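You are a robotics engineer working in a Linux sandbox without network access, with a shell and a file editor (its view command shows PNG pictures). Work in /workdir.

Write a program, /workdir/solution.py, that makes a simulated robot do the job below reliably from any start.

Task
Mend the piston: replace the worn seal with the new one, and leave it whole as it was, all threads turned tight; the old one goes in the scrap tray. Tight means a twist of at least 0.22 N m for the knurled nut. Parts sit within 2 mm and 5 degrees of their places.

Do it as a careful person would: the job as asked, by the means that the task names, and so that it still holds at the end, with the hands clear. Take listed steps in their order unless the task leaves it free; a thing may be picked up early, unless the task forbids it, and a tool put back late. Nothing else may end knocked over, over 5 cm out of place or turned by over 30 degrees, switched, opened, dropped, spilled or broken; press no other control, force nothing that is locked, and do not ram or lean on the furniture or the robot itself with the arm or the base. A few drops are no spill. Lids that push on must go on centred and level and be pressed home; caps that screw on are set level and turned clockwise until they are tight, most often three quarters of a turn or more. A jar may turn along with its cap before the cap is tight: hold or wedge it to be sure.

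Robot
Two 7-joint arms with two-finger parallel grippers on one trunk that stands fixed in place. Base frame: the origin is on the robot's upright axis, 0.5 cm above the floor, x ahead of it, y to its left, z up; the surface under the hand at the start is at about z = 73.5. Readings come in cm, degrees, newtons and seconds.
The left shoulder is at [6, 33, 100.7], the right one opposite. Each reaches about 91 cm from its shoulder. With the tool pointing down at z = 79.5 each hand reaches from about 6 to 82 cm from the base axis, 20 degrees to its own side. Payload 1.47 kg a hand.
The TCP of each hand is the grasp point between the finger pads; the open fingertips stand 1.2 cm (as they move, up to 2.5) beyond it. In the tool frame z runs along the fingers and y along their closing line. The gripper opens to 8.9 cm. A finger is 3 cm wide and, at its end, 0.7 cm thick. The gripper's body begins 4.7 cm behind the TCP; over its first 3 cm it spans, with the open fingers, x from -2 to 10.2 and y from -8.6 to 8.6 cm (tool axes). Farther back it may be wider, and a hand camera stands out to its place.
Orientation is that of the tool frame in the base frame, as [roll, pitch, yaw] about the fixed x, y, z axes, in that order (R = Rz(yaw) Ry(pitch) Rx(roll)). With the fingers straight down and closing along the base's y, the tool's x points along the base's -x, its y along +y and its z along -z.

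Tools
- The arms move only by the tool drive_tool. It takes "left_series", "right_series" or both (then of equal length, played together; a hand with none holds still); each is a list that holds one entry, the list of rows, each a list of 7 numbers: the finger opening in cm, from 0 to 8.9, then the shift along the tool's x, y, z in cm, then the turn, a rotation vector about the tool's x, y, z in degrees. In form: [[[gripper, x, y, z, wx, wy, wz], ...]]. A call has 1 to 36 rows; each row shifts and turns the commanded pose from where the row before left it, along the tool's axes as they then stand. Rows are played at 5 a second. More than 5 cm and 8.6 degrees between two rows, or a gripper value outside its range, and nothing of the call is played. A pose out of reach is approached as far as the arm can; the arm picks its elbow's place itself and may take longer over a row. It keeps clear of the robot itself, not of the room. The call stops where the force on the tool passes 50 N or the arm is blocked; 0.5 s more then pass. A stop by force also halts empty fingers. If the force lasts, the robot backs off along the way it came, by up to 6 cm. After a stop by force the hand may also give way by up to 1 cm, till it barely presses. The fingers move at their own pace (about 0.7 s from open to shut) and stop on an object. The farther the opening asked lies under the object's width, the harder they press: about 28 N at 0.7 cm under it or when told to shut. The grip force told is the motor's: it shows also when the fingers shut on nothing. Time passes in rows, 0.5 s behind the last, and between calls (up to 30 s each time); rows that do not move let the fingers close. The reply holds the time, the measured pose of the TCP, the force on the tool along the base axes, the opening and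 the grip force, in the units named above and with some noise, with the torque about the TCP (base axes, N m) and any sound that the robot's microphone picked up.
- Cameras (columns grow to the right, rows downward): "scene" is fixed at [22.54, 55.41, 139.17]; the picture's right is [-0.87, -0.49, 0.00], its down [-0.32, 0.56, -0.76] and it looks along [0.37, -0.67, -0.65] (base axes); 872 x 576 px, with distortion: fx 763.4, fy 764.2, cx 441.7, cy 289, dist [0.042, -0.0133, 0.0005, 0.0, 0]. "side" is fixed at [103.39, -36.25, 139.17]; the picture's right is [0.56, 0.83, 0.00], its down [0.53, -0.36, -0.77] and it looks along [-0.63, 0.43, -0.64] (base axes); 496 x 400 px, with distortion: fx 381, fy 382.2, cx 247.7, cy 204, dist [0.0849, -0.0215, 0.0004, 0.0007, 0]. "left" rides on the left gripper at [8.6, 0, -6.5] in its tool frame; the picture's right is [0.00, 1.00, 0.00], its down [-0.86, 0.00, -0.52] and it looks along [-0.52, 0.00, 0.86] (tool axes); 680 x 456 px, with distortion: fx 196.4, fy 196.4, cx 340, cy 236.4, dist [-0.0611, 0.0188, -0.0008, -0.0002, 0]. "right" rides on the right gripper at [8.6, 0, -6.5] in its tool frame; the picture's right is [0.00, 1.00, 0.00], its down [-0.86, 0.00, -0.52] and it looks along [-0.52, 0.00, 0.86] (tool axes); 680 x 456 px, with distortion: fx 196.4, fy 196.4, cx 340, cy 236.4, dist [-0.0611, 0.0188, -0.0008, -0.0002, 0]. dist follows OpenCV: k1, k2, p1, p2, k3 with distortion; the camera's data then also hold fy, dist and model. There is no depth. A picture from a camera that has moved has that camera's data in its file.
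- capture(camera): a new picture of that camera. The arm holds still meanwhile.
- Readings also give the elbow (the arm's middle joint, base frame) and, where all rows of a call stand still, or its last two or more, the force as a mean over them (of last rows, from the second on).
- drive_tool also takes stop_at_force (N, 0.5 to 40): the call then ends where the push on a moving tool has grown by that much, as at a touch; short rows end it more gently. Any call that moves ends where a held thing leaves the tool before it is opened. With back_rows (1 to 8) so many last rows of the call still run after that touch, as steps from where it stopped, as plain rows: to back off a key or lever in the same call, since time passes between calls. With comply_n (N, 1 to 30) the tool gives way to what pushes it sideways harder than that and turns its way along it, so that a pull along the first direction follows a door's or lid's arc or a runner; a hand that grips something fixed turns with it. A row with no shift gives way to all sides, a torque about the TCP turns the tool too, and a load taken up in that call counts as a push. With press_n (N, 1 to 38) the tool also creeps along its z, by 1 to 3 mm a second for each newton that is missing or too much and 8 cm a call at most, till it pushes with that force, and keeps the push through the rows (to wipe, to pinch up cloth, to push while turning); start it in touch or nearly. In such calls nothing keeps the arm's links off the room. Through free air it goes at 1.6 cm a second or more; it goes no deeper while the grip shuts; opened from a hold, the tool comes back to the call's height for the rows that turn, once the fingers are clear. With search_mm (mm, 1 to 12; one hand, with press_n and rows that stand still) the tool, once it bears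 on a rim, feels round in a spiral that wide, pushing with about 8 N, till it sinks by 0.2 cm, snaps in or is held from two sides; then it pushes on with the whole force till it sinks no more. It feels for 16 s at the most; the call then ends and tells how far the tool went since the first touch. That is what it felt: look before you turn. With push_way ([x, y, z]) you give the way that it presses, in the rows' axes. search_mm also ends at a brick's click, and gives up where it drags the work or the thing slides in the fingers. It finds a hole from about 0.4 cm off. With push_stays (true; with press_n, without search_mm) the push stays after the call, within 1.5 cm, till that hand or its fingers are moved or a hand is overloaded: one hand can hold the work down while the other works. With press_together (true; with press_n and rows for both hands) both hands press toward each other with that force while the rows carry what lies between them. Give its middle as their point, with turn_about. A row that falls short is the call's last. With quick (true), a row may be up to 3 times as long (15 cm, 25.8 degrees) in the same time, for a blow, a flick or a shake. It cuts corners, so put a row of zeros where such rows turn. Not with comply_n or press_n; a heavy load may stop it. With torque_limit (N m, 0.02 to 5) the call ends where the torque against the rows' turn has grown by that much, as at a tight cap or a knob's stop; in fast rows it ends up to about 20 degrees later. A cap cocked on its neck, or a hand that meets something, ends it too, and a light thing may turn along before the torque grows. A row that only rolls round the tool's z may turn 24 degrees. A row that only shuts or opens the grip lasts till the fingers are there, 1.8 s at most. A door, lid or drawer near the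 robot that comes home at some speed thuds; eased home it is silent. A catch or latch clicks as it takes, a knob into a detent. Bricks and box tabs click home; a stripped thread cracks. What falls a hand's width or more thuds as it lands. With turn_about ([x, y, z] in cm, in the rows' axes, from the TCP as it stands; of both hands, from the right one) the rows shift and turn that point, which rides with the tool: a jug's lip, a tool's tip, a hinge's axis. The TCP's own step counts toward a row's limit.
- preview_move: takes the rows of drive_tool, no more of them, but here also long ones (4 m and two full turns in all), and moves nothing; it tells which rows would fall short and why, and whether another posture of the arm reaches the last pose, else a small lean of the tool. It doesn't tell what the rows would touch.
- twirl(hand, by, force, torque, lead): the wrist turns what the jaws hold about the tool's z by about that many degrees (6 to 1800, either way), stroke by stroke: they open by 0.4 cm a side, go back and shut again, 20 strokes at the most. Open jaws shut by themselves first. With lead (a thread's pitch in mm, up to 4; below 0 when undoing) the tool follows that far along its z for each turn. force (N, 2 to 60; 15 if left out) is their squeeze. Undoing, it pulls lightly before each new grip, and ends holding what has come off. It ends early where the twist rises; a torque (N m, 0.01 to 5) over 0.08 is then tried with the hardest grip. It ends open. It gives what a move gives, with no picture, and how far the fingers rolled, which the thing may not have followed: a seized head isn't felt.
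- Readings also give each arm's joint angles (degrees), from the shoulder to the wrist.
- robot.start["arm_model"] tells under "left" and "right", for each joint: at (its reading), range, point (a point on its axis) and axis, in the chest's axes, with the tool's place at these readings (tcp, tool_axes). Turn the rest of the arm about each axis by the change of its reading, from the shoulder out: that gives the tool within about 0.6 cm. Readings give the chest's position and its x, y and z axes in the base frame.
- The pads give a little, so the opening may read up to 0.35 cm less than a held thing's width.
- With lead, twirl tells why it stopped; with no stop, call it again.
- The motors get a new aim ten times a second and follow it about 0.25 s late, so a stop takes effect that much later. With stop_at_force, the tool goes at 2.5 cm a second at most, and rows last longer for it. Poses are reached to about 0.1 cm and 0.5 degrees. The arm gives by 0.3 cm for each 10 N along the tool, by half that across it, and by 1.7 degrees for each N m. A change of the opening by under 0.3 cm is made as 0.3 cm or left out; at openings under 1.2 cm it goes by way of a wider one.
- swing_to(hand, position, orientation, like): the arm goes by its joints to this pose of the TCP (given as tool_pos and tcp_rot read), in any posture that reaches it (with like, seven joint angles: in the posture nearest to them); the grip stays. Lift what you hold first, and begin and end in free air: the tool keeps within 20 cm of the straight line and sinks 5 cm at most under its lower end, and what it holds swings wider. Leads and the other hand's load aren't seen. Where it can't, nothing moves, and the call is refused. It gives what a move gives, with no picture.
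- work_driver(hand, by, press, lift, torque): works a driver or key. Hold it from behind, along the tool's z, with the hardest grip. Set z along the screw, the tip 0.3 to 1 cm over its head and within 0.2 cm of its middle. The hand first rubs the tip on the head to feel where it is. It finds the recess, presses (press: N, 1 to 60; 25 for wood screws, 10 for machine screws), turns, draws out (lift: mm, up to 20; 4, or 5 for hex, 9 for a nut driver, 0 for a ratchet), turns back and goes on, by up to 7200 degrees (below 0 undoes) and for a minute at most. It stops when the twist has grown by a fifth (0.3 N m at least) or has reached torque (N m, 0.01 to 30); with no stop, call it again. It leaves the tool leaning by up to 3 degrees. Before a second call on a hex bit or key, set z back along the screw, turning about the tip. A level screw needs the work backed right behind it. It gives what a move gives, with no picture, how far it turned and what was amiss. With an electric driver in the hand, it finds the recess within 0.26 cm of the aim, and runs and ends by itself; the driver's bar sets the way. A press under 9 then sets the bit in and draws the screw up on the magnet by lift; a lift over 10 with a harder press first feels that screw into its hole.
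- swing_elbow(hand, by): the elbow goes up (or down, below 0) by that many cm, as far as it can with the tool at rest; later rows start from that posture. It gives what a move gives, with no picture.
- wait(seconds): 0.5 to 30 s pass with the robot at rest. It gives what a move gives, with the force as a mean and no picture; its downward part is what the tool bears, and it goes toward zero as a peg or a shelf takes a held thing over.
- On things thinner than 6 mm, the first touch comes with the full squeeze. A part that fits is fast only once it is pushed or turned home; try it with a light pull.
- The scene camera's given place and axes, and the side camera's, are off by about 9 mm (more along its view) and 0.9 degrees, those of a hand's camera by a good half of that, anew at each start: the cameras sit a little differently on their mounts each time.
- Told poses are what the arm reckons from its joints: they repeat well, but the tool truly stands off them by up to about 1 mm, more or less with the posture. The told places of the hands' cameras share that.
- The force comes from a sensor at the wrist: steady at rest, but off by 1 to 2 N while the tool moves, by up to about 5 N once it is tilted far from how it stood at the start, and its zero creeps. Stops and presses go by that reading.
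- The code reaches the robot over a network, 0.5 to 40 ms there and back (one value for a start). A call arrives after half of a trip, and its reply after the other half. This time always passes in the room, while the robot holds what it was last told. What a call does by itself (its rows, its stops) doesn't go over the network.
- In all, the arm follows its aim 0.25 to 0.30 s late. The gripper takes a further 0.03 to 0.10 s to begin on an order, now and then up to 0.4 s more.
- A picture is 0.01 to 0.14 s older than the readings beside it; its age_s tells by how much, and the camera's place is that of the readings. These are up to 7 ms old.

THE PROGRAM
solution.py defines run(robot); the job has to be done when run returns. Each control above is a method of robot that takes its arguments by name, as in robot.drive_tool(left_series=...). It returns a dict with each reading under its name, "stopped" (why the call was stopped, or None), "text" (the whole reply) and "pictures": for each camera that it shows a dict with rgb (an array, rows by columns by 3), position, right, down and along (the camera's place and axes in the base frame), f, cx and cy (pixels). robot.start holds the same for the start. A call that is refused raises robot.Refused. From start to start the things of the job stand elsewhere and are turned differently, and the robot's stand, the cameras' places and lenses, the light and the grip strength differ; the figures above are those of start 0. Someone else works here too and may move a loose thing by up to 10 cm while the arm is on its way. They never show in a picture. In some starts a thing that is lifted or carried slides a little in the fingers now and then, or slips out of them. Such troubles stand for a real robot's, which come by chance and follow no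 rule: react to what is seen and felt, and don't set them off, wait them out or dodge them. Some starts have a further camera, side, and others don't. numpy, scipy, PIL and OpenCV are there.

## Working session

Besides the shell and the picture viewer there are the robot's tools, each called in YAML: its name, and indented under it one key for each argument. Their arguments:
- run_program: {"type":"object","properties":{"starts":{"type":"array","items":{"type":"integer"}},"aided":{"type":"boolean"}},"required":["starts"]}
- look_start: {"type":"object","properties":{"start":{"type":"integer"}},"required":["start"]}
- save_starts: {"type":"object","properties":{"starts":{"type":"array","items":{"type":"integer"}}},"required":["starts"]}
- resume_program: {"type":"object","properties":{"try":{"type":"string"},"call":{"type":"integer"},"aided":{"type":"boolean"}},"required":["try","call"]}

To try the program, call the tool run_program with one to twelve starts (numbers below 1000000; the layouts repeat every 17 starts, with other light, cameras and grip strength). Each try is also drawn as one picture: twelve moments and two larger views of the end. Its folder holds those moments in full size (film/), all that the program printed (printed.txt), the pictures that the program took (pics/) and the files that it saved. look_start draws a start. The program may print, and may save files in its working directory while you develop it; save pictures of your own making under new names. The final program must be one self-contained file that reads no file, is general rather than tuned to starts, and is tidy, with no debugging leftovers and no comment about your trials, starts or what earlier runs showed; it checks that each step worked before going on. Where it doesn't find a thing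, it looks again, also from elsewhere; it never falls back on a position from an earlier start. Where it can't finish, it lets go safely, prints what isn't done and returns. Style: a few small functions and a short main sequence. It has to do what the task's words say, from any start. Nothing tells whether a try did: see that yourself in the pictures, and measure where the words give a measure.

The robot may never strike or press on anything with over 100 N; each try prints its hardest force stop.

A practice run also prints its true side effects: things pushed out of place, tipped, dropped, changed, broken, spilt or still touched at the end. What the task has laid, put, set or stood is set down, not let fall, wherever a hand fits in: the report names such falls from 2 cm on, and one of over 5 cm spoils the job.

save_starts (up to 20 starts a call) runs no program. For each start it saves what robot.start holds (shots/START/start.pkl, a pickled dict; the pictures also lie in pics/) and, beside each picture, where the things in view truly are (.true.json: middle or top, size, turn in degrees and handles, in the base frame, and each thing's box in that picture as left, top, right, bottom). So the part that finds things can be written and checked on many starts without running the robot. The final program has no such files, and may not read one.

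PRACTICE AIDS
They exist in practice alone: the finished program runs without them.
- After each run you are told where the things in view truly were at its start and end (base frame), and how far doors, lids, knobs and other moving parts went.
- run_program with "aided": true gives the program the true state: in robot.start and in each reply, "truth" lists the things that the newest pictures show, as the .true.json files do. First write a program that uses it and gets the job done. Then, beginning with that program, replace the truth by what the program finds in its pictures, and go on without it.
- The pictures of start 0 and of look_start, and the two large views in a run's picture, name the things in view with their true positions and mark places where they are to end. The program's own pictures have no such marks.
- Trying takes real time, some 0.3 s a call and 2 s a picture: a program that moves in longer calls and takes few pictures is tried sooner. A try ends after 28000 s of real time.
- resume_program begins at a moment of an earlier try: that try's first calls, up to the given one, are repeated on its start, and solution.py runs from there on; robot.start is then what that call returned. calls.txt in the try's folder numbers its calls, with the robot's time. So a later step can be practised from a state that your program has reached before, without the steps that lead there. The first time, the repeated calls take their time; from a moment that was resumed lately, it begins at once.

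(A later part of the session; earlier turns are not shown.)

```bash
cd /workdir && ls runs | tail -20 && wc -l dev/vision.py dev/motion.py && cat dev/motion.py
```

```text
023_start114
023_start200
023_start201
023_start202
023_start203
023_start204
023_start205
023_start206
023_start207
023_start208
023_start209
024_start204
025_start203
026_start203
027_start202
027_start210
027_start211
027_start212
027_start213
027_start214
  330 dev/vision.py
  616 dev/motion.py
  946 total


# ---------------------------------------------------------------- moving and feeling

def fingertips(opening):
    """How far the fingertips stand beyond the TCP; they swing forward as the jaws close."""
    return np.sqrt(5.5 ** 2 - (opening / 2 - 0.9) ** 2) - 3.0


def spin(start, end, limit=180):
    """The rotation vector from one orientation toward another, about the axes of the first."""
    vector = (start.inv() * end).as_rotvec(degrees=True)
    return vector / max(1, np.linalg.norm(vector) / limit)


class Arm:
    """One arm, pointing down. Its yaw is the way that its camera looks."""

    def __init__(self, robot, side):
        self.robot, self.side, self.sign = robot, side, 1 if side == "left" else -1
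        self.shoulder = np.add(robot.start["chest position"],
                               robot.start["arm_model"][side]["point"][0])
        self.parking = np.multiply(PARK, [1, self.sign, 1])
        self.camera, self.calibrated = Camera(), False
        self.jaws = 8.8
        self.held = self.hold = None  # the part, and the middle of its underside in tool axes
        self.read(robot.start)

    def read(self, reply):
        keys = "tool_pos", "tcp_rot", "force", "wrist_torque", "width", "joint angles"
        self.pos, angles, self.force, self.torque, self.width, joints = (
            np.array(reply[f"{self.side}_{key}"]) for key in keys)
        self.rot = Rotation.from_euler("xyz", angles, degrees=True)
        self.yaw, self.wrist, self.stopped = angles[2] - 180, joints[6], reply["stopped"] or ""
        if self.lost():
            raise Trouble(f"the {self.held.name} is not in the fingers")

    def lost(self):
        return self.held is not None and self.width < self.held.width - 1.4

    def drive(self, rows, **options):
        series = [[[float(value) for value in (self.jaws, *row)] for row in rows]]
        self.read(self.robot.drive_tool(**{f"{self.side}_series": series}, **options))

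    def twirl(self, **options):
        """Turn the nut till the robot gives a reason to stop; returns that reason."""
        for _ in range(4):
            self.read(self.robot.twirl(hand=self.side, **options))
            if self.stopped:
                break
        return self.stopped

    def look(self):
        return View(self.robot.capture(camera=self.side)["pictures"][self.side], self.camera)

    def set_jaws(self, opening, held=None):
        self.jaws, self.held = opening, held
        self.drive(np.zeros((3, 6)))

    def distance(self, place):
        return apart(place, self.shoulder)

    def stretch(self, place):
        """The distance, but counted as beyond reach close to the other, parked hand."""
        crowding = REACH + CLEARANCE - apart(place, self.parking * [1, -1, 1])
        return np.maximum(self.distance(place), crowding)

    def bearing(self, place):
        return np.degrees(np.arctan2(*(place[:2] - self.shoulder[:2])[::-1]))

    def yaws(self, place):
        """The yaws that the wrist allows at this place, the handiest first."""
        twists = np.arange(35, 311, 5) if self.distance(place) < REACH + 1 else np.array([180])
        handiest = max(35, -self.sign * self.bearing(place))
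        return self.bearing(place) + self.sign * twists[np.argsort(abs(twists - handiest))]

    def attitude(self, place, yaw, tilt):
        """The tool's orientation; a tilt raises the camera's side. Where the arm is too short,
        the tool leans outward."""
        lean = np.arcsin(np.clip((self.distance(place) - REACH) / HAND_LENGTH, 0, 0.5))
        asked = Rotation.from_euler("xyz", [180, -tilt, 180 + yaw], degrees=True)
        return Rotation.from_rotvec(lean * heading(self.bearing(place) - 90)) * asked

    def turn_to(self, target, yaw):
        """The turn to this yaw at the target, the way round that stays in the wrist's range."""
        turn = (yaw - self.yaw + 180) % 360 - 180
        wrist = self.wrist + self.sign * (turn - self.bearing(target) + self.bearing(self.pos))
        return turn - 360 * self.sign * np.sign(wrist) * (abs(wrist) > 180)

    def glide(self, target, yaw=None, tilt=0, step=4.0, **options):
        """One straight move; given a yaw, the tool also turns into its attitude for that."""
        if max(self.distance(self.pos), self.distance(target)) > REACH:
            step = min(step, 1.0)
        turn = askew = 0
        if yaw is not None:
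            turn = self.turn_to(target, yaw)
            askew = np.linalg.norm(spin(self.rot, self.attitude(self.pos, self.yaw, tilt)))
        count = int(max(np.linalg.norm(target - self.pos) / step, np.hypot(turn, askew) / 7.5)) + 1
        shift, turn = (target - self.pos) / count, turn / count
        rows, rot = [], self.rot
        for i in range(1, min(count, 34) + 1):
            aim = self.attitude(self.pos + i * shift, self.yaw + i * turn, tilt)
            roll = np.zeros(3) if yaw is None else spin(rot, aim, limit=8.5)
            rows.append([*rot.inv().apply(shift), *roll])
            rot = rot * Rotation.from_rotvec(roll, degrees=True)
        self.drive(rows + [np.zeros(6)] * 2, **options)

    def move(self, target, yaw=None, within=0.25, **options):
        """Move through free air and make sure that the hand got there."""
        for _ in range(4):
            self.glide(target, yaw, **options)
            turned = yaw is None or abs((yaw - self.yaw + 180) % 360 - 180) < 3
            blocked = self.stopped and "left the tool" not in self.stopped
            if blocked or (turned and np.linalg.norm(target - self.pos) < within):
                break
        if np.linalg.norm(target - self.pos) > within + 0.3:
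            raise Trouble(f"the {self.side} hand does not get to {target.round(1)}")

    def nudge(self, rise, free):
        """A small step up or down that yields sideways; returns the push (a pull is below 0),
        counted from the force that was read in free air."""
        shift = at_height(0.025 * (self.force - free), rise)
        self.drive([[*self.rot.inv().apply(shift) / 2, 0, 0, 0]] * 2)
        return self.force[2] - free[2]

    def descend(self, target, step=0.5):
        """Go down to the target, or till the tool bears on something; tells whether it does."""
        free = self.force
        for _ in range(8):
            self.glide(target, step=step, stop_at_force=3)
            if self.stopped and self.nudge(-0.2, free) > 1.8:
                return True
            if self.pos[2] < target[2] + 0.15:
                return False
        return True

    def push(self, force, lowest, free):
        """Push down step by step till this force or this height is reached."""
        for _ in range(30):
            if self.pos[2] < lowest or self.nudge(-0.25, free) > force:
                return

    def pull(self, force, way, free):
        """Pull up step by step, with up to this force; tells whether the hand made this way."""
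        top = self.pos[2] + way
        for _ in range(30):
            if self.pos[2] > top or -self.nudge(0.25, free) > force:
                break
        return self.pos[2] > top

    def wiggle(self, radius):
        """Circle under a light push, so that the held part finds what it goes over."""
        radii = np.r_[np.linspace(0, 1, 9), np.ones(12), np.linspace(0.8, 0, 4)] * radius
        path = np.diff(heading(45 * np.arange(25)) * radii[:, None], axis=0)
        self.drive(np.c_[path, np.zeros((24, 3))], press_n=3)

    def grip(self, part, place, aim, short=0.4):
        """Lower the open jaws at the aim, or to this much short of it, and shut them on the part
        whose underside is at the place."""
        along = self.rot.apply(UP)
        target = aim - along * fingertips(part.width) + UP * (0.2 + 1.4 * apart(along, UP))
        if self.descend(target) and self.pos[2] > target[2] + short:
            raise Trouble(f"the fingers do not get round the {part.name}")
        self.hold = self.rot.inv().apply(place - self.pos) * [1, 0, 1]
        self.set_jaws(part.width - 1.7, held=part)
        if self.width > part.width + 0.5:
            self.set_jaws(part.width + 2.2)
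            raise Trouble(f"the jaws met something wider than the {part.name}")

    def tcp_for(self, place):
        """Where the TCP must be for the held part's underside to be at this place."""
        return place - self.rot.apply(self.hold)


class Bench:
    """The two arms, of which one works at a time, and where the things are."""

    def __init__(self, robot):
        self.arms = [Arm(robot, "left"), Arm(robot, "right")]
        self.table, self.table_felt, self.table_tint = TABLE_GUESS, False, None
        self.piston = self.scrap = None
        self.places, self.spots = {}, []
        self.on_piston = {NUT, PLATE, RING, WORN}  # what is, or may be, on the piston
        self.attempt, self.troubles = 0, (Trouble, robot.Refused)

    def above(self, place, height):
        return at_height(place, self.table + height)

    def yaws(self, place):
        """The working arm's yaws at this place; later attempts put other ones first."""
        return np.roll(self.arm.yaws(place), -12 * (self.attempt // 2))

    def rise(self):
        arm = self.arm
        if arm.pos[2] < self.table + TRAVEL - 0.7:
            arm.move(self.above(arm.pos, TRAVEL), within=0.6, step=0.5, stop_at_force=15)

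    def cross(self, target, yaw, within):
        """Rise and go over to the target; after a trouble, an empty hand feels its way there."""
        self.rise()
        care = {"stop_at_force": 10} if self.attempt and not self.arm.held else {}
        self.arm.move(target, yaw, within, **care)

    def travel(self, place, yaw):
        """Go above the place; the tool leans out only on the arm's own side."""
        arm = self.arm
        if arm.stretch(place) > (LEAN_REACH if place[1] * arm.sign > -2 else REACH):
            raise Trouble(f"{place[:2].round(1)} is out of the {arm.side} arm's reach")
        self.cross(self.above(place, TRAVEL), yaw, within=0.25)

    def park(self):
        """Take the working arm out of the way, into an easy posture."""
        arm = self.arm
        self.rise()
        back = arm.pos - 5 * heading(arm.bearing(arm.pos))
        arm.move(at_height(back, max(back[2], self.table + 23)), within=2)
        arm.read(arm.robot.swing_to(
            hand=arm.side, position=(arm.parking + UP * self.table).tolist(),
            orientation=[180, 0, 180 + 40 * arm.sign], like=[0, -15, 0, 110, 0, 85, -140]))

    def choose_arm(self, place, goal):
        """Go on with the arm that reaches the place and, if it can be, the goal too."""
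        def strain(arm):
            here, there = arm.stretch(place), arm.stretch(goal)
            return max(here, REACH), max(there, REACH), max(here, there) - 2 * (arm is self.arm)

        fittest = min(self.arms, key=strain)
        if fittest is not self.arm:
            self.park()
            self.arm = fittest
        if not fittest.calibrated:
            self.calibrate()

    def peek(self, place, height=TRAVEL, yaw=None):
        """A view from above the place, or from as near to it as the upright hand gets."""
        arm = self.arm
        excess = max(0, arm.stretch(place) - REACH + 0.3 + 0.45 * (height - TRAVEL))
        stand = self.above(place, height) - excess * heading(arm.bearing(place))
        self.cross(stand, arm.yaws(stand)[0] if yaw is None else yaw, within=1)
        return arm.look()

    def search(self, name, spot, near=None):
        """Look for a thing where it was, then from other places."""
        lookouts = [(np.array([x, y * self.arm.sign]), OVERVIEW, 34)
                    for x, y in ((58, 8), (50, -12), (54, 28), (38, 0), (70, 0))]
        for place, height, radius in ([] if near is None else [(near, TRAVEL, 12)]) + lookouts:
            sight = spot(self.peek(place, height), self.above(place, 0), radius)
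            if sight:
                return sight
        raise Trouble(f"the {name} is nowhere to be seen")

    def locate(self, part, near=None, spot=spot_part):
        self.places[part] = self.search(part.name, partial(spot, part, self.piston), near).pose[:3]

    def visit(self, name, spot, near):
        """Find a thing and end above it, having seen it from there."""
        for _ in range(4):
            sight = self.search(name, spot, near)
            if apart(sight.pose, near) < 2 and self.arm.pos[2] < self.table + TRAVEL + 2:
                return sight
            near = sight.pose
        raise Trouble(f"the {name} is not seen from close by")

    def visit_piston(self):
        sight = self.visit("piston", spot_piston, self.piston)
        self.piston = sight.pose
        return sight.trace.view

    def visit_scrap_tray(self):
        self.scrap = self.visit("scrap tray", spot_scrap_tray, self.scrap).pose

    def calibrate(self):
        """Learn the hand camera's mounting error from four views of the piston's label."""
        arm, camera = self.arm, self.arm.camera
        pose = self.piston = self.search("piston", spot_piston, self.piston).pose
        label = pose[:3] + LABEL_OFFSET * heading(pose[3])
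        sights = []
        for beyond, aside, height, twist in ((6.6, 0, TRAVEL, 140), (-0.4, -7, OVERVIEW, 70),
                                             (-0.4, 7, TRAVEL, 35), (7.6, 0, TRAVEL, 30)):
            yaw = arm.bearing(label) + arm.sign * (twist + 3 * self.attempt)
            place = label + beyond * heading(yaw) + aside * heading(yaw + 90 * arm.sign)
            sights.append(spot_piston(self.peek(place, height, yaw), self.above(pose, 0), 3))
        camera.traces = [sight.trace for sight in sights if sight]
        needed = 0.95 - 0.02 * self.attempt
        if not all(sights) or fit_mount(camera, pose, self.table + BASE_TOP) < needed:
            camera.mount = np.zeros(6)
            raise Trouble("the views of the piston do not agree")
        self.learn_colours(self.visit_piston())
        arm.calibrated = True

    def learn_colours(self, view):
        """Take the camera's white from the label, and the table's tint from round the base."""
        points, normals = label_outline(self.piston, view)
        view.camera.white *= np.median(view.colours((points - 0.4 * normals)[None])[0], axis=0)
        points, tints = view.plan(self.above(self.piston, 0), 12, 0.25)
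        self.table_tint = np.median(tints[abs(apart(points, self.piston) - 10) < 0.7], axis=0)

    def feel_top(self, part, force=0):
        """Touch the piston's top and push with up to this force; gives the part's height
        over its seat, which is well below 0 if the part is not there."""
        arm = self.arm
        arm.jaws = 1.6 if part is NUT else 3.5
        self.visit_piston()
        self.travel(self.piston, self.yaws(self.piston)[0])
        home = self.above(self.piston, part.seat + part.height + fingertips(arm.jaws))
        free = arm.force
        if arm.descend(home - UP * (0.8 if self.table_felt else 3), step=0.3) and force:
            arm.push(force, home[2] + 0.15, free)
        return arm.pos[2] - home[2]

    def beside_piston(self, place):
        """The place, shifted out a little where the hand would else brush the piston."""
        distance = apart(place, self.piston)
        away = (place - at_height(self.piston, place[2])) / distance
        return place + away * np.clip(2 * STACK_RADIUS - distance, 0, 1.2)

    def hover(self, place, view=None, axis=None):
        """Go above a place, turned so that the hand will clear the piston; given a view, so that
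        the fingers will come down on bare table; given an axis, so that they close across it."""
        yaws = self.yaws(place)
        ahead, aside = (heading(yaws + turn) @ (self.piston[:3] - place) for turn in (0, 90))
        gaps = np.max([ahead - 2, -ahead - 11, abs(aside) - 9], axis=0) - STACK_RADIUS
        scores = np.minimum(gaps, 2)
        if view:
            sides = np.r_[65:116:5, -115:-64:5]
            fingers = heading(yaws[:, None] + sides) * (self.arm.jaws / 2 + 0.8)
            bare = is_bare(view.tints(self.above(place, 0) + fingers), self.table_tint)
            scores += 4 * bare.mean(1).clip(0.6, 0.95)
        if axis is not None:
            scores -= 60 * abs(np.sin(np.radians(yaws - axis)))
        self.travel(place, yaws[scores.argmax()])

    def inspect(self, part):
        """Find a part, flat or on its edge, and view it from straight above."""
        try:
            self.locate(part, self.places[part])
        except Trouble:
            self.locate(part, self.places[part], spot_on_edge)
        place = self.places[part]
        self.choose_arm(place, place)
        yaw = self.arm.bearing(place) + 180
        return self.peek(place + CAMERA_OFFSET * heading(yaw), TRAVEL, yaw)

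    def pick_up(self, part):
        """Find a lying part and grip it; tells whether it is held level and by its middle."""
        arm, spot = self.arm, partial(spot_part, part, self.piston)
        arm.jaws = part.width + 2.2
        far = self.visit(part.name, spot, self.places[part])
        place = self.places[part] = far.pose
        self.hover(self.beside_piston(place), far.trace.view)
        if arm.descend(self.above(arm.pos, 7.5)):
            raise Trouble(f"something is in the way above the {part.name}")
        near = spot(arm.look(), self.above(place, 0), 1.5)
        confirmed = near and apart(near.pose, place) < 1.2
        if confirmed:
            errors = partial(misfit, partial(part_outline, part), [far.trace, near.trace])
            place = solve(errors, near.pose)
        elif self.attempt < 2:
            raise Trouble(f"the {part.name} is not where it was seen")
        arm.grip(part, place, self.beside_piston(place), short=0.4 if self.attempt < 4 else 1.5)
        level = place[2] < self.table + TRAY_FLOOR + 0.35 and arm.distance(place) < REACH
        return confirmed and level and abs(arm.hold[0]) < 0.3

    def free_spot(self):
        """A bare place on the table near the piston; if possible one that both arms reach and,
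        after a trouble, a fresh one."""
        for back, height in ((12, TRAVEL + 5), (8, OVERVIEW)):
            view = self.peek(self.piston[:3] - [back, 0, 0], height)
            points, tints = view.plan(self.above(self.piston, 0), 32, 0.25)
            bare = np.pad(is_bare(tints, self.table_tint)[1:-1, 1:-1], 1)
            room = 0.25 * cv2.distanceTransform(bare.astype("u1"), cv2.DIST_L2, 5)
            for part in self.places.keys() - self.on_piston - {self.arm.held}:
                room = np.minimum(room, apart(points, self.places[part]) - part.width / 2)
            distance, x = apart(points, self.piston), points[..., 0]
            usable = (room > 5.3) & (distance > 13.5) & (self.arm.stretch(points) < 67) & (x > 25)
            cost = distance / 2 + (7 - room).clip(0) + (x - self.piston[0] + 5).clip(0)
            cost += sum((arm.stretch(points) - 65).clip(0) for arm in self.arms)
            cost += sum(4 * self.attempt * (apart(points, spot) < 4) for spot in self.spots)
            if usable.any():
                self.spots.append(points[usable][cost[usable].argmin()])
                return self.spots[-1]
        raise Trouble("there is no bare place on the table")


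# ---------------------------------------------------------------- the job

def survey(bench, part):
    """Find the things, and feel the table's true height by this topmost part of the piston."""
    for arm in bench.arms:
        bench.arm = arm
        bench.park()
    bench.piston = bench.search("piston", spot_piston).pose
    bench.choose_arm(bench.piston, bench.piston)
    lift = bench.feel_top(part)
    if abs(lift) > 2.5:
        raise Trouble("the top of the piston was not felt")
    bench.table, bench.table_felt = bench.table + lift, True
    fit_mount(bench.arm.camera, bench.piston, bench.table + BASE_TOP)
    bench.scrap = bench.search("scrap tray", spot_scrap_tray).pose
    bench.locate(SEAL)


def work_loose(arm, free, seated):
    """Free the held part from the piston; tells whether that worked."""
    if arm.held is NUT:
        already_off = not seated and arm.pull(4, 0.6, free)
        return already_off or "off its thread" in arm.twirl(by=-1800, force=40, lead=-PITCH_MM)
    return arm.held in (PLATE, RING) or arm.pull(PULL_LIMIT, HUB_TOP - arm.held.seat, free)


def take_off(bench, part):
    """Grip the part on the piston and work it loose, if it is felt there; tells whether it
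    is held squarely. A part that sits high may be tilted, and is gripped deeper."""
    arm = bench.arm
    lift = bench.feel_top(part)
    arm.move(arm.pos + UP, within=0.6)
    place = bench.above(bench.piston, part.seat + max(lift - 1.6, 0))
    bench.places.setdefault(part, place)
    if lift < -0.5:
        return False
    arm.set_jaws(part.width + 2.2)
    free = arm.force
    arm.grip(part, place, place)
    if not work_loose(arm, free, seated=lift < HOME):
        arm.set_jaws(part.width + 1.4)
        raise Trouble(f"the {part.name} does not come off")
    return lift < HOME


def tip_over(bench):
    """Set the held part down steeply tilted, so that it comes to rest a quarter turn on."""
    arm, spot = bench.arm, bench.free_spot()
    bench.travel(spot, arm.bearing(spot) + 180)
    arm.move(arm.pos, arm.yaw, tilt=60)
    lower(bench, spot + 0.8 * UP)


def set_upright(bench, part):
    """Turn a part that may have fallen till it lies flat and, if it is the nut, hole down."""
    for _ in range(5):
        view = bench.inspect(part)
        arm, near = bench.arm, bench.above(bench.places[part], 0)
        arm.jaws = part.width + 2.2
        standing = spot_on_edge(part, bench.piston, view, near, 0)
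        lying = spot_part(part, bench.piston, view, near, 3)
        if standing:
            place = standing.pose[:3] - 1.1 * UP
            bench.hover(place, axis=standing.pose[3])
            arm.grip(part, place, place)
        elif part is NUT and lying and shows_hole(view, lying.pose):
            place = floor_at(bench.above(lying.pose, 0), bench.piston)
            bench.hover(place, view)
            arm.move(arm.pos, arm.yaw, tilt=-20)
            arm.grip(part, place, place + 0.5 * heading(arm.yaw) - 0.2 * UP, short=0.7)
        else:
            return
        tip_over(bench)
    raise Trouble(f"the {part.name} does not come to lie the right way up")


def take(bench, part, goal):
    """Lift the part from the piston or from wherever it lies, by an arm that suits the goal;
    tells whether it is held squarely."""
    square = False
    if part in bench.on_piston:
        bench.choose_arm(bench.piston, goal)
        square = take_off(bench, part)
    if not bench.arm.held:
        if bench.attempt:
            set_upright(bench, part)
        bench.choose_arm(bench.places[part], goal)
        square = bench.pick_up(part)
    bench.on_piston.discard(part)
    bench.rise()
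    return square


def lower(bench, place):
    """Lower the held part till it rests at the place, and let go."""
    arm, part = bench.arm, bench.arm.held
    rest = arm.tcp_for(place)
    if arm.descend(rest + 1.8 * UP) or not arm.descend(rest - UP, step=0.25):
        raise Trouble(f"the {part.name} does not come to rest where it should")
    bench.places[part] = place
    arm.set_jaws(part.width + 1.0)
    bench.rise()


def set_down(bench, place):
    bench.hover(place)
    lower(bench, place)


def put_aside(bench, part):
    bench.choose_arm(bench.piston, bench.piston)
    spot = bench.free_spot()
    take(bench, part, spot)
    set_down(bench, spot)


def lies_in_scrap_tray(bench, part):
    bench.visit_scrap_tray()
    bench.locate(part, bench.scrap)
    return apart(bench.places[part], bench.scrap) < 5


def scrap(bench, part):
    """Lay the part in the scrap tray, by way of the table and the other hand if it is far."""
    if bench.attempt > 2 and part not in bench.on_piston and lies_in_scrap_tray(bench, part):
        return
    take(bench, part, bench.scrap)
    if bench.arm.stretch(bench.scrap) > REACH:
        set_down(bench, bench.free_spot())
        take(bench, part, bench.scrap)
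    bench.visit_scrap_tray()
    set_down(bench, bench.scrap)
    if not lies_in_scrap_tray(bench, part):
        raise Trouble(f"the {part.name} is not in the scrap tray")


def slip_on(bench, part):
    """Lower the held part over the hub or the stud as far as it goes."""
    arm = bench.arm
    bench.visit_piston()
    rim = arm.tcp_for(bench.above(bench.piston, STUD_TOP if part in (NUT, PLATE) else HUB_TOP))
    home = arm.tcp_for(bench.above(bench.piston, part.seat))
    bench.travel(home, arm.yaws(home)[0])
    free = arm.force
    if not (arm.descend(rim + UP) or arm.descend(home - 0.6 * UP, step=0.25)):
        raise Trouble(f"the {part.name} does not meet the piston")
    first_touch = arm.pos[2]
    if first_touch > home[2] + HOME:
        arm.wiggle(min(0.25 + 0.04 * bench.attempt, 0.5))
        arm.push(23 if part is SEAL else 2, home[2] - 0.4, free)
    if part in (RING, PLATE) and arm.pos[2] > max(rim[2] - 0.2, first_touch - 0.5):
        raise Trouble(f"the {part.name} does not go on")


def tighten(arm):
    """Run the held nut down its thread and twist it firmly; tells whether it took the twist."""
    arm.twirl(by=1800, force=30, lead=PITCH_MM, torque=TWIST_NEEDED + 0.04)
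    arm.set_jaws(NUT.width + 1.8)
    arm.drive([[0, 0, 0, 0, 0, -15]] * 3)
    arm.set_jaws(0, held=NUT)
    twists = [0]
    while len(twists) < 13 and twists[-1] < TWIST_AIM:
        arm.drive([[0, 0, 0, 0, 0, 1.25]] * 2)
        twists.append(arm.torque[2])
    print(f"The nut took a twist of {max(twists):.2f} N m.")
    return max(twists) > TWIST_NEEDED


def refit(bench, part):
    """Put the part on the piston, and make sure that it is home."""
    if not take(bench, part, bench.piston) or bench.arm.stretch(bench.piston) > REACH:
        set_down(bench, bench.free_spot())
        take(bench, part, bench.piston)
    slip_on(bench, part)
    bench.on_piston.add(part)
    tight = part is not NUT or tighten(bench.arm)
    bench.arm.set_jaws(part.width + 1.4)
    bench.rise()
    if abs(bench.feel_top(part, force={SEAL: 36, NUT: 0}.get(part, 8))) > HOME or not tight:
        raise Trouble(f"the {part.name} is not home")


def empty_hand(bench):
    """Set down what is still held, or else note where it was lost; then draw back."""
    arm, part = bench.arm, bench.arm.held
    if arm.lost():
        if apart(arm.pos, bench.piston) < 12:
            bench.on_piston.add(part)
        bench.places[part] = arm.pos
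        arm.set_jaws(part.width + 1.4)
    elif part:
        bench.on_piston.discard(part)
        set_down(bench, bench.free_spot())
    bench.rise()


def insist(bench, step, part):
    """Do a step, afresh after any trouble; tells whether it worked."""
    for attempt in range(9):
        bench.attempt = attempt
        try:
            empty_hand(bench)
            step(bench, part)
            return True
        except bench.troubles as trouble:
            print(f"Trouble: {trouble}.")
    return False


def withdraw(bench):
    """Let go of anything still held, once it rests on something, and take the hand away."""
    arm = bench.arm
    with suppress(*bench.troubles):
        empty_hand(bench)
    with suppress(*bench.troubles):
        if arm.held:
            arm.held = None
            arm.descend(bench.above(arm.pos, 2))
            arm.set_jaws(7)
        bench.park()


def run(robot):
    bench = Bench(robot)
    steps = [(survey, NUT), (put_aside, NUT), (put_aside, PLATE), (put_aside, RING), (scrap, WORN),
             (refit, SEAL), (refit, RING), (refit, PLATE), (refit, NUT)]
    while steps and insist(bench, *steps[0]):
        steps.pop(0)
    withdraw(bench)
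    left = ", ".join(f"{step.__name__.replace('_', ' ')} the {part.name}" for step, part in steps)
    print(f"Not done: {left}." if steps else "The piston is mended.")
```

```bash
cd /workdir && cat dev/vision.py
```

```text
"""Replace the worn seal of the filler piston. Units: cm, degrees, N and N m.

The nut, the end plate and the guide ring are put aside, the worn seal goes to the scrap tray,
and the piston is built up again with the new seal. Places come from the hand cameras and
heights from touch; each step is checked, and done afresh if it did not work.
"""
from collections import namedtuple
from contextlib import suppress
from functools import partial

import cv2
import numpy as np
from scipy.ndimage import gaussian_filter1d
from scipy.optimize import least_squares
from scipy.spatial.transform import Rotation

# seat: height of the underside above the table when the part is on the piston.
# tint: log(R/G), log(B/G) and log(G)/2 of the top face, relative to white.
# plain: the side wall looks like the top face, so that it belongs to the outline.
Part = namedtuple("Part", "name width bore height seat tint plain")
NUT = Part("knurled nut", 3.2, 0.0, 1.8, 11.2, (0.0, 0.02, -0.74), True)
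PLATE = Part("end plate", 4.8, 1.15, 1.0, 10.2, (0.0, 0.0, -0.22), False)
RING = Part("guide ring", 5.1, 2.9, 1.2, 9.0, (0.0, 0.0, 0.0), False)
WORN = Part("worn seal", 5.2, 2.9, 1.2, 7.8, (0.23, -0.3, -0.48), False)
SEAL = Part("new seal", 5.2, 2.9, 1.2, 7.8, (-0.69, 0.67, -0.45), True)

# The piston stands on a blue square base with a white label; the scrap tray is red.
BASE_HALF, BASE_TOP, BASE_TINT = 6.5, 2.0, (-0.23, 0.36, -0.46)
LABEL_HALF, LABEL_OFFSET = np.array([1.3, 5.5]), 4.6
HUB_TOP, STUD_TOP, STACK_RADIUS, PITCH_MM = 9.9, 11.9, 2.6, 1.5
SCRAP_RADIUS, SCRAP_HEIGHT, SCRAP_REDNESS, TRAY_FLOOR = 7.5, 3.0, 0.45, 0.4

TWIST_NEEDED, TWIST_AIM = 0.28, 0.35  # at the wrist, with a margin over the 0.22 asked for
PULL_LIMIT = 21.0                     # just under the weight of the piston and its base
HOME = 0.25                           # a part is home if it is felt this near its seat
TABLE_GUESS = 73.8                    # serves until the table's height has been felt
TRAVEL, OVERVIEW = 16.5, 29.0         # heights of the TCP above the table
REACH, LEAN_REACH = 69.8, 78.0        # from the shoulder, with the tool upright and leaning
HAND_LENGTH = 23.0                    # from the wrist to the TCP, less a margin
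CAMERA_OFFSET = 8.6                   # from the tool's axis to the hand camera
PARK, CLEARANCE = (36, 33, 32), 18.0  # where the idle left hand waits; the other keeps this far
UP = np.array([0.0, 0.0, 1.0])

Sight = namedtuple("Sight", "pose trace agreement")
Trace = namedtuple("Trace", "view pixels normals")


class Trouble(Exception):
    """A step did not work."""


def apart(a, b):
    """Level distance."""
    return np.linalg.norm(a[..., :2] - b[..., :2], axis=-1)


def at_height(place, z):
    return np.array([place[0], place[1], z])


def heading(degrees):
    """Level unit vector(s) at this angle from the base's x."""
    angle = np.radians(degrees)
    return np.stack([np.cos(angle), np.sin(angle), 0 * angle], axis=-1)


# ---------------------------------------------------------------- seeing

class Camera:
    """What is learnt about a hand camera: its mounting error and its white."""

    def __init__(self):
        self.mount = np.zeros(6)
        self.white = np.full(3, 180.0)
        self.traces = []


class View:
    """One picture of a hand camera."""

    def __init__(self, picture, camera):
        self.picture, self.camera = picture, camera
        self.axes = np.array([picture[k] for k in ("right", "down", "along")])
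        rows = len(picture["rgb"]) * 2 // 3  # the last third shows the gripper
        self.rgb = cv2.GaussianBlur(picture["rgb"][:rows].astype("f4"), (0, 0), 0.7)

    def project(self, points):
        p, mount = self.picture, self.camera.mount
        turn = Rotation.from_rotvec(mount[3:], degrees=True).as_matrix()
        local = ((points - p["position"]) @ self.axes.T - mount[:3]) @ turn
        x, y = (local[..., i] / np.maximum(local[..., 2], 1) for i in (0, 1))
        k1, k2, p1, p2, k3 = p["dist"]
        r = x * x + y * y
        gain = 1 + r * (k1 + r * (k2 + r * k3))
        u = p["cx"] + p["f"] * (x * gain + 2 * p1 * x * y + p2 * (r + 2 * x * x))
        v = p["cy"] + p["fy"] * (y * gain + p1 * (r + 2 * y * y) + 2 * p2 * x * y)
        return np.stack([u, v], axis=-1).clip(-999, 1999)

    def colours(self, points):
        """Colours at a 2-D array of points, relative to white; black outside the picture."""
        rgb = cv2.remap(self.rgb, self.project(points).astype("f4"), None, cv2.INTER_CUBIC)
        return np.maximum(rgb, 4) / self.camera.white

    def tints(self, points):
        r, g, b = np.log(self.colours(points)).transpose(2, 0, 1)
        return np.dstack([r - g, b - g, g / 2])

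    def plan(self, centre, radius, step):
        """A level grid of points round the centre, and the tint seen at each."""
        points = centre + np.mgrid[-radius:radius:step, -radius:radius:step, :1].T[0]
        return points, self.tints(points)


def likeness(tints, tint, spread=0.3, sheen=0):
    """From 0 to 1; the brightness may differ by the sheen at no loss."""
    gaps = (abs(tints - tint) - (0, 0, sheen)).clip(0)
    return np.exp(-(gaps ** 2).sum(-1) / (2 * spread ** 2))


def is_bare(tints, table_tint):
    """Where nothing but the table is seen, in light or in shade."""
    return (abs(cv2.GaussianBlur(tints, (0, 0), 1) - table_tint) < (0.13, 0.16, 0.4)).all(-1)


def gradient(image):
    dy, dx = np.gradient(image, axis=(0, 1))
    return dx + 1j * dy


def mean_under(image, kernel):
    """The image's mean under the kernel (if complex, along it), for every place of the kernel."""
    kernel = kernel / (abs(kernel).sum() + 1e-9)
    return sum(cv2.filter2D(share(image), -1, share(kernel), borderType=cv2.BORDER_CONSTANT)
               for share in ([np.real, np.imag] if np.iscomplexobj(kernel) else [np.real]))


def offsets(radius, step):
    """A kernel's grid, as complex numbers x + iy."""
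    line = np.arange(-int(radius / step), int(radius / step) + 1) * step
    return line + 1j * line[:, None]


def peak(points, scores):
    return scores.max(), points.reshape(-1, 3)[scores.argmax()]


def best(matches):
    return max(matches, key=lambda match: match[0])


def floor_at(point, piston):
    """Where a thing rests over this point of the table: on the base, or else about on a tray."""
    on_base = abs(heading(piston[3] + np.array([0, 90])) @ (point - piston[:3])).max() < BASE_HALF
    return point + UP * (BASE_TOP if on_base else TRAY_FLOOR / 2)


def match_piston(view, centre, radius):
    """Best score and rough pose (middle of the base's top, bearing of the label)."""
    points, tints = view.plan(centre, radius + 9, 0.25)
    blue = likeness(tints, BASE_TINT)
    white = likeness(tints, 0) - blue
    found = []
    for bearing in range(0, 360, 5):
        grid = offsets(11, 0.25) * np.exp(-1j * np.radians(bearing))
        square = np.maximum(abs(grid.real), abs(grid.imag))
        label = (abs(grid.real - LABEL_OFFSET) < LABEL_HALF[0]) & (abs(grid.imag) < LABEL_HALF[1])
        base = mean_under(blue, (square < BASE_HALF) & (abs(grid) > 3) & ~label)
        around = mean_under(blue, abs(square - BASE_HALF - 1) < 0.6)
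        score, place = peak(points, (base - around).clip(0) * mean_under(white, label))
        found.append((score, np.append(place, bearing)))
    return best(found)


def match_shape(points, tints, part, rims, face, piston):
    """Best score and point for edges along all the rims round a face of the part's tint. Left
    out are the piston, and the leaflet's drawings, which seem far off or have blue round them."""
    edges = (gradient(tints) ** 2).sum(-1)  # squared, so that an edge's sign does not count
    edges /= abs(edges) + 0.02 ** 2
    fit = np.min([mean_under(edges, rim) for rim in rims], axis=0)
    scores = fit * mean_under(likeness(tints, part.tint, spread=0.17, sheen=0.15), face)
    blue = np.max([mean_under(1.0 * (tints[..., 1] > 0.18), abs(abs(offsets(4, 0.125)) - r) < 0.4)
                   for r in (part.width / 2 + 0.5, 3.6)], axis=0)
    drawn = (apart(points, 0 * UP) > 82) | ((blue > 0.4) & (apart(points, piston) > 10))
    return peak(points, scores * ~drawn * (apart(points, piston) > STACK_RADIUS))


def match_flat(view, part, centre, radius, piston):
    """Best score and rough place (middle of the underside) of a part that lies flat, at the
    centre's height."""
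    lift = UP * part.height * (0.5 if part is NUT else 1)
    points, tints = view.plan(centre + lift, radius + 3, 0.125)
    grid = offsets(3, 0.125)
    rims = [(abs(abs(grid) - size / 2) < 0.2) * np.exp(2j * np.angle(grid))
            for size in (part.width, part.bore) if size]
    face = (abs(grid) > part.bore / 2 + 0.2) & (abs(grid) < part.width / 2 - 0.2)
    return match_shape(points - lift, tints, part, rims, face, piston)


def match_on_edge(view, part, centre, piston, step):
    """Best score and pose (middle, bearing of the axis) of a part that stands on its edge
    close to a point of the table."""
    middle = floor_at(centre, piston) + UP * part.width / 2
    points, tints = view.plan(middle, 6, 0.125)
    x, y, z = view.picture["position"] - middle
    rises = np.linspace(-0.5, 0.5, 21)[:, None, None] * part.width
    rays = offsets(4, 0.125) + rises * (x + 1j * y) / z
    found = []
    for bearing in range(0, 180, step):
        turn = np.exp(-1j * np.radians(bearing))
        along, across = abs((rays * turn).real), np.hypot((rays * turn).imag, rises)
        hidden = ((along < part.height / 2) & (across < part.width / 2)).any(0)
        rim = gradient(cv2.GaussianBlur(hidden * 1.0, (0, 0), 1))
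        sides = np.round(np.angle(rim * turn) / (np.pi / 2)) % 4
        rims = [rim ** 2 * (sides == side) for side in range(4)]
        score, place = match_shape(points, tints, part, rims, hidden, piston)
        found.append((score, np.append(place, bearing)))
    return best(found)


def label_outline(pose, view):
    """Points on the label's edge and their outward normals."""
    long, short = np.linspace(-0.9, 0.9, 16), np.linspace(-0.7, 0.7, 8)
    rim = np.r_[np.c_[np.ones(16), long], np.c_[short, np.ones(8)]]
    rim = np.r_[rim, -rim]
    axes = heading(pose[3] + np.array([0, 90]))
    return pose[:3] + (rim * LABEL_HALF + [LABEL_OFFSET, 0]) @ axes, np.trunc(rim) @ axes


def part_outline(part, place, view):
    """Points on the part's edges, as this view shows them, and their outward normals."""
    normals = heading(np.arange(0, 360, 7.5))
    top = place + UP * part.height
    points = top + normals * part.width / 2
    if part.plain:
        points[((view.picture["position"] - points) * normals).sum(1) > 0, 2] = place[2]
    if part.bore:
        inner = normals[::int(part.width / part.bore)]
        return np.r_[points, top + inner * part.bore / 2], np.r_[normals, -inner]
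    return points, normals


def snap(view, outline, pose, slack):
    """For each point of the outline, the pixel and the normal of the strongest edge near it.
    The label's edges go from light to dark; a part's may go either way."""
    points, normals = outline(pose, view)
    steps = np.arange(-slack - 0.1, slack + 0.11, 0.02)
    rays = points[:, None] + steps[:, None] * normals[:, None]
    slopes = gaussian_filter1d(view.colours(rays), 3, axis=1, order=1)
    strength = -slopes.sum(2) if outline is label_outline else np.linalg.norm(slopes, axis=2)
    edge = rays[np.arange(len(rays)), strength[:, 5:-5].argmax(1) + 5]
    pixels = view.project(edge)
    along = view.project(edge + 0.01 * np.cross(UP, normals)) - pixels
    along /= np.linalg.norm(along, axis=1, keepdims=True) + 1e-9
    return Trace(view, pixels, along[:, ::-1] * [1, -1])


def misfit(outline, traces, pose):
    """Pixels from the outline to the traced edges, less the even spread that blur gives."""
    gaps = np.concatenate([((view.project(outline(pose, view)[0]) - pixels) * normals).sum(1)
                           for view, pixels, normals in traces])
    return gaps - gaps.clip(-0.8, 0.8).mean() * 0.8


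def solve(errors, start):
    return least_squares(errors, start, loss="cauchy", f_scale=0.4, max_nfev=30).x


def follow(view, outline, pose, slack):
    """Refine a rough pose on one view; the agreement is the share of edge points that fit."""
    height = pose[2]
    for slack in (slack, 0.6 * slack, 0.3, 0.25):
        trace = snap(view, outline, pose, slack)
        pose = solve(lambda p: np.append(misfit(outline, [trace], p), (p[2] - height) / 2), pose)
    return Sight(pose, trace, np.mean(abs(misfit(outline, [trace], pose)) < 0.7))


def fit_mount(camera, pose, height):
    """Set the mounting error so that the camera's traces of the label, at this height, agree."""
    def errors(values):
        camera.mount = values[3:]
        gaps = misfit(label_outline, camera.traces, np.insert(values[:3], 2, height))
        return np.append(gaps, 0.2 * camera.mount)

    rough = least_squares(errors, np.append(pose[[0, 1, 3]], camera.mount), loss="soft_l1").x
    return np.mean(abs(errors(solve(errors, rough))) < 0.7)


def spot_piston(view, centre, radius):
    """The piston as seen near a point of the table, or None."""
    score, pose = match_piston(view, centre + UP * BASE_TOP, radius)
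    if score < 0.15:
        return None
    sight = follow(view, label_outline, pose, 1.3)
    return sight if sight.agreement > 0.7 and abs(sight.pose[2] - pose[2]) < 4 else None


def spot_part(part, piston, view, centre, radius):
    """The part as seen lying near a point of the table, on a tray or on the base, or None.
    Any dark round patch looks rather like the nut, so a wide search for it is stricter."""
    score, place = best(match_flat(view, part, centre + UP * floor, radius, piston)
                        for floor in (0.2, 1.1, BASE_TOP))
    if score < (0.62 if part is NUT and radius > 15 else 0.44):
        return None
    sight = follow(view, partial(part_outline, part), place, (part.width - part.bore) / 4)
    return sight if sight.agreement > 0.3 and abs(sight.pose[2] - place[2]) < 4 else None


def spot_on_edge(part, piston, view, centre, radius):
    """The part as seen standing on its edge near a point of the table, or None."""
    _, pose = best(match_on_edge(view, part, centre + [shift.real, shift.imag, 0], piston, 20)
                   for shift in offsets(radius, 6).flat)
    score, pose = match_on_edge(view, part, at_height(pose, centre[2]), piston, 4)
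    return Sight(pose, None, score) if score > 0.46 else None


def shows_hole(view, place):
    """Whether the nut that lies at this place shows its dark hole, and so is upside down."""
    points, tints = view.plan(place + UP * NUT.height, 1, 0.1)
    shades = tints[apart(points, place) < 1, 2]
    return np.median(shades) - np.percentile(shades, 5) > 0.22


def spot_scrap_tray(view, centre, radius):
    """The middle of the scrap tray's floor as seen near a point of the table, or None."""
    lift = UP * SCRAP_HEIGHT * 0.8
    points, tints = view.plan(centre + lift, radius + SCRAP_RADIUS, 0.25)
    disc = abs(offsets(SCRAP_RADIUS, 0.25)) < SCRAP_RADIUS
    red = (tints[..., 0] > SCRAP_REDNESS).astype(float)
    score, place = peak(points - lift + UP * TRAY_FLOOR, mean_under(red, disc))
    return Sight(place, None, score) if score > 0.5 else None
```

```bash
cd /workdir && cat dev/tail.sh; cat dev/inj3.py; cat runs/027_start202/printed.txt | head -30; dev/tail.sh 027_start202 tip_over 40 200
```

```text
#!/bin/bash
awk -v p="$2" '$0~p{f=1} f' /workdir/runs/$1/trace.txt | grep -v 'match_\|spot_piston\|peek/\|rise/\|travel/\|park\|fit_mount' | sed 's#put_aside/take/##; s#refit/take/##; s#scrap/take/##; s/ j7 [-0-9.]*//; s/; the commanded pose.*//; s/Tz [-0-9.]* //; s/set_upright/su/; s/ (\(left\|right\) hand)//; s/array//g' | cut -c1-${4:-150} | head -${3:-40}


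# ---- recovery test: the harness lets go, with the hand tilted, above the place of a set-down or pick-up ----
_cnt = {}; _lower = lower
def lower(b, place):
    a = b.arm
    if not hasattr(_lower, 'rng'): _lower.rng = np.random.default_rng(int(abs(a.robot.start['left_tool_pos'][0] * 1000 + a.robot.start['right_tool_pos'][1] * 100)) + _SEED)
    key = a.held.name
    if 'tip_over' in _where() or _cnt.get(key, 0) >= _N.get(key, 0): return _lower(b, place)
    _cnt[key] = _cnt.get(key, 0) + 1; part, j = a.held, a.jaws; r = _lower.rng
    a.move(a.pos, a.bearing(a.pos) + 180 + r.uniform(-35, 35)); a.move(a.pos, a.yaw, tilt=r.uniform(45, 80) if part is NUT else r.uniform(78, 84))
    a.move(b.above(a.pos, r.uniform(9.5, 13)))
    a.set_jaws(part.width + 0.8); a.drive(np.zeros((8, 6))); b.peek(place)
    print('fell to', key, _T[_TN(part)])
    a.set_jaws(j, held=part)
fell to knurled nut ([33.5, 7.9, 74.2], -148.0, 0)
Trouble: the knurled nut is not in the fingers.
fell to knurled nut ([32.0, 0.1, 75.0], 30.0, 90)
Trouble: the knurled nut is not in the fingers.
Trouble: the knurled nut does not come to rest where it should.
Trouble: the knurled nut does not come to rest where it should.
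Trouble: the knurled nut does not come to rest where it should.
Trouble: the knurled nut does not come to rest where it should.
Trouble: the knurled nut does not come to rest where it should.
Trouble: the knurled nut does not come to rest where it should.
Trouble: the knurled nut does not come to rest where it should.
Not done: put aside the knurled nut, put aside the end plate, put aside the guide ring, scrap the worn seal, refit the new seal, refit the guide ring, refit the end plate, refit the knurled nut.
      {'knurled nut': ([31.8, 17.9, 93.0], -84.0, 90)}
109 416.9 su/tip_over/move l [31.4, 6.39, 89.72] [180.0, -60.2, -46.6] F [0.2, 0.2, -0.2] w 3.36 gf 27.7 
110 421.0 su/tip_over/lower/lower/descend l [30.31, 7.55, 81.56] [-179.9, -59.5, -46.3] F [0.2, -0.2, -0.3] w 3.36 gf 27.8  left hand out of reach, approached as far as the arm can: row 18 (row 18: jo
111 422.0 su/tip_over/lower/lower/descend l [30.35, 7.56, 81.27] [-179.8, -59.5, -46.4] F [0.2, 0.0, -0.2] w 3.36 gf 27.4  left hand out of reach, approached as far as the arm can: row 2 (row 2: joint
112 423.0 su/tip_over/lower/lower/descend l [30.34, 7.66, 80.99] [179.7, -58.8, -46.0] F [0.5, -0.1, -0.1] w 3.36 gf 27.9  left hand out of reach, approached as far as the arm can: row 2 (row 2: joint
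113 424.0 su/tip_over/lower/lower/descend l [30.34, 7.65, 80.63] [-179.9, -58.4, -46.8] F [0.3, -0.1, 0.0] w 3.36 gf 27.8  left hand out of reach, approached as far as the arm can: row 2 (row 2: joint
114 425.0 su/tip_over/lower/lower/descend l [30.35, 7.74, 80.27] [179.3, -58.1, -46.2] F [0.5, 0.0, 0.0] w 3.36 gf 27.7  left hand out of reach, approached as far as the arm can: row 2 (row 2: joint 5
115 426.0 su/tip_over/lower/lower/descend l [30.33, 7.81, 79.95] [179.6, -57.7, -46.5] F [0.3, -0.2, -0.1] w 3.36 gf 28.4  left hand out of reach, approached as far as the arm can: row 2 (row 2: joint
116 426.9 su/tip_over/lower/lower/descend l [30.42, 7.88, 79.57] [178.9, -57.5, -46.3] F [0.6, 0.3, -0.1] w 3.36 gf 27.9  left hand out of reach, approached as far as the arm can: row 2 (row 2: joint 
117 428.1 su/tip_over/lower/lower/descend l [30.38, 8.0, 79.09] [178.9, -57.4, -46.4] F [0.3, -0.2, -0.2] w 3.36 gf 28.2  left hand out of reach, approached as far as the arm can: row 3 (row 3: the ar
!! Trouble: the knurled nut does not come to rest where it should.
      {'knurled nut': ([31.8, 17.9, 92.9], -84.0, 90)}
122 447.4 empty_hand/set_down/lower/lower/descend l [30.08, 17.94, 77.7] [179.7, 0.1, -97.6] F [0.6, 0.0, 0.1] w 3.36 gf 27.8 
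123 449.1 empty_hand/set_down/lower/lower/descend l [30.08, 17.98, 76.75] [179.7, 0.0, -97.6] F [0.3, 0.0, 0.8] w 3.36 gf 27.7 row 6: touch
124 450.1 empty_hand/set_down/lower/lower/descend/nudge l [30.08, 17.97, 76.75] [179.7, 0.1, -97.6] F [-0.4, 1.0, 5.9] w 3.36 gf 27.6 
125 451.9 empty_hand/set_down/lower/lower/set_jaws l [30.08, 17.96, 76.75] [179.7, 0.0, -97.6] F [0.5, -0.1, 0.4] w 4.23 gf 0.0 
      {'knurled nut': ([30.1, 17.9, 75.0], -7.0, 90)}
   > spot_on_edge ('knurled nut', (([30.09, 17.91, 75.  , 84.  ]), 0.59))
   > spot_on_edge ('knurled nut', (([30.09, 17.91, 75.  , 88.  ]), 0.68))
   > spot_part ('knurled nut', None)
142 522.7 su/grip/descend l [30.07, 17.91, 76.54] [-180.0, -0.3, -92.0] F [0.6, 0.1, 0.7] w 5.43 gf 0.0 
143 524.3 su/grip/set_jaws l [30.07, 17.9, 76.54] [-180.0, -0.3, -92.0] F [0.5, -0.1, 0.7] w 3.33 gf 27.7 
   > grip ('knurled nut', 'hold', ([-0.01, -0.  ,  2.64]), 'err', ([-0.01,  0.01, -0.2 ]))
      {'knurled nut': ([31.8, 17.9, 93.2], -87.0, 90)}
148 540.9 su/tip_over/move l [28.46, 21.6, 89.87] [-179.8, -28.0, -26.8] F [0.4, -0.1, -0.1] w 3.33 gf 28.6  left hand out of reach, approached as far as the arm can: row 4 (row 4: joint 2, 4 at its e
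149 541.9 su/tip_over/lower/lower/descend l [28.58, 21.53, 89.51] [-179.8, -27.9, -26.8] F [0.2, 0.0, 0.0] w 3.33 gf 27.9  left hand out of reach, approached as far as the arm can: row 2 (row 2: joint
150 542.9 su/tip_over/lower/lower/descend l [28.62, 21.46, 89.12] [-179.9, -27.3, -26.8] F [0.8, -0.1, -0.3] w 3.33 gf 27.8  left hand out of reach, approached as far as the arm can: row 2 (row 2: joi
151 543.9 su/tip_over/lower/lower/descend l [28.7, 21.48, 88.79] [-179.8, -27.2, -26.8] F [0.7, 0.0, -0.4] w 3.33 gf 27.6  left hand out of reach, approached as far as the arm can: row 2 (row 2: joint
152 544.9 su/tip_over/lower/lower/descend l [28.86, 21.4, 88.43] [-179.8, -26.5, -26.8] F [0.3, -0.1, -0.4] w 3.33 gf 28.0  left hand out of reach, approached as far as the arm can: row 2 (row 2: join
153 545.9 su/tip_over/lower/lower/descend l [28.84, 21.38, 88.09] [-179.8, -26.5, -26.8] F [0.6, 0.0, -0.2] w 3.33 gf 27.7  left hand out of reach, approached as far as the arm can: row 2 (row 2: join
154 546.9 su/tip_over/lower/lower/descend l [28.92, 21.32, 87.66] [-179.9, -25.8, -26.8] F [0.6, 0.0, 0.0] w 3.33 gf 28.1  left hand out of reach, approached as far as the arm can: row 2 (row 2: joint
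155 547.9 su/tip_over/lower/lower/descend l [29.03, 21.34, 87.33] [-179.8, -25.8, -26.8] F [0.4, -0.2, -0.3] w 3.33 gf 27.9  left hand out of reach, approached as far as the arm can: row 2 (row 2: joi
156 548.8 su/tip_over/lower/lower/descend l [29.08, 21.26, 86.96] [-179.5, -25.5, -26.9] F [0.6, 0.0, -0.1] w 3.33 gf 27.9  left hand out of reach, approached as far as the arm can: row 2 (row 2: join
!! Trouble: the knurled nut does not come to rest where it should.
      {'knurled nut': ([31.7, 17.9, 93.1], -87.0, 90)}
161 566.9 empty_hand/set_down/lower/lower/descend l [28.09, 25.51, 77.73] [-179.7, 0.0, -43.6] F [0.7, 0.1, -0.2] w 3.33 gf 28.0 
162 568.8 empty_hand/set_down/lower/lower/descend l [28.2, 25.55, 76.57] [-179.7, 0.0, -43.6] F [0.0, -0.2, 0.4] w 3.33 gf 28.1 row 7: touch
163 569.8 empty_hand/set_down/lower/lower/descend/nudge l [28.13, 25.6, 76.57] [-179.6, -0.1, -43.6] F [-0.6, 0.4, 6.1] w 3.33 gf 27.7 
164 571.6 empty_hand/set_down/lower/lower/set_jaws l [28.11, 25.6, 76.57] [-179.7, 0.0, -43.6] F [0.5, -0.1, 0.2] w 4.2 gf 0.1 
      {'knurled nut': ([28.1, 25.6, 74.9], 45.0, 90)}
```

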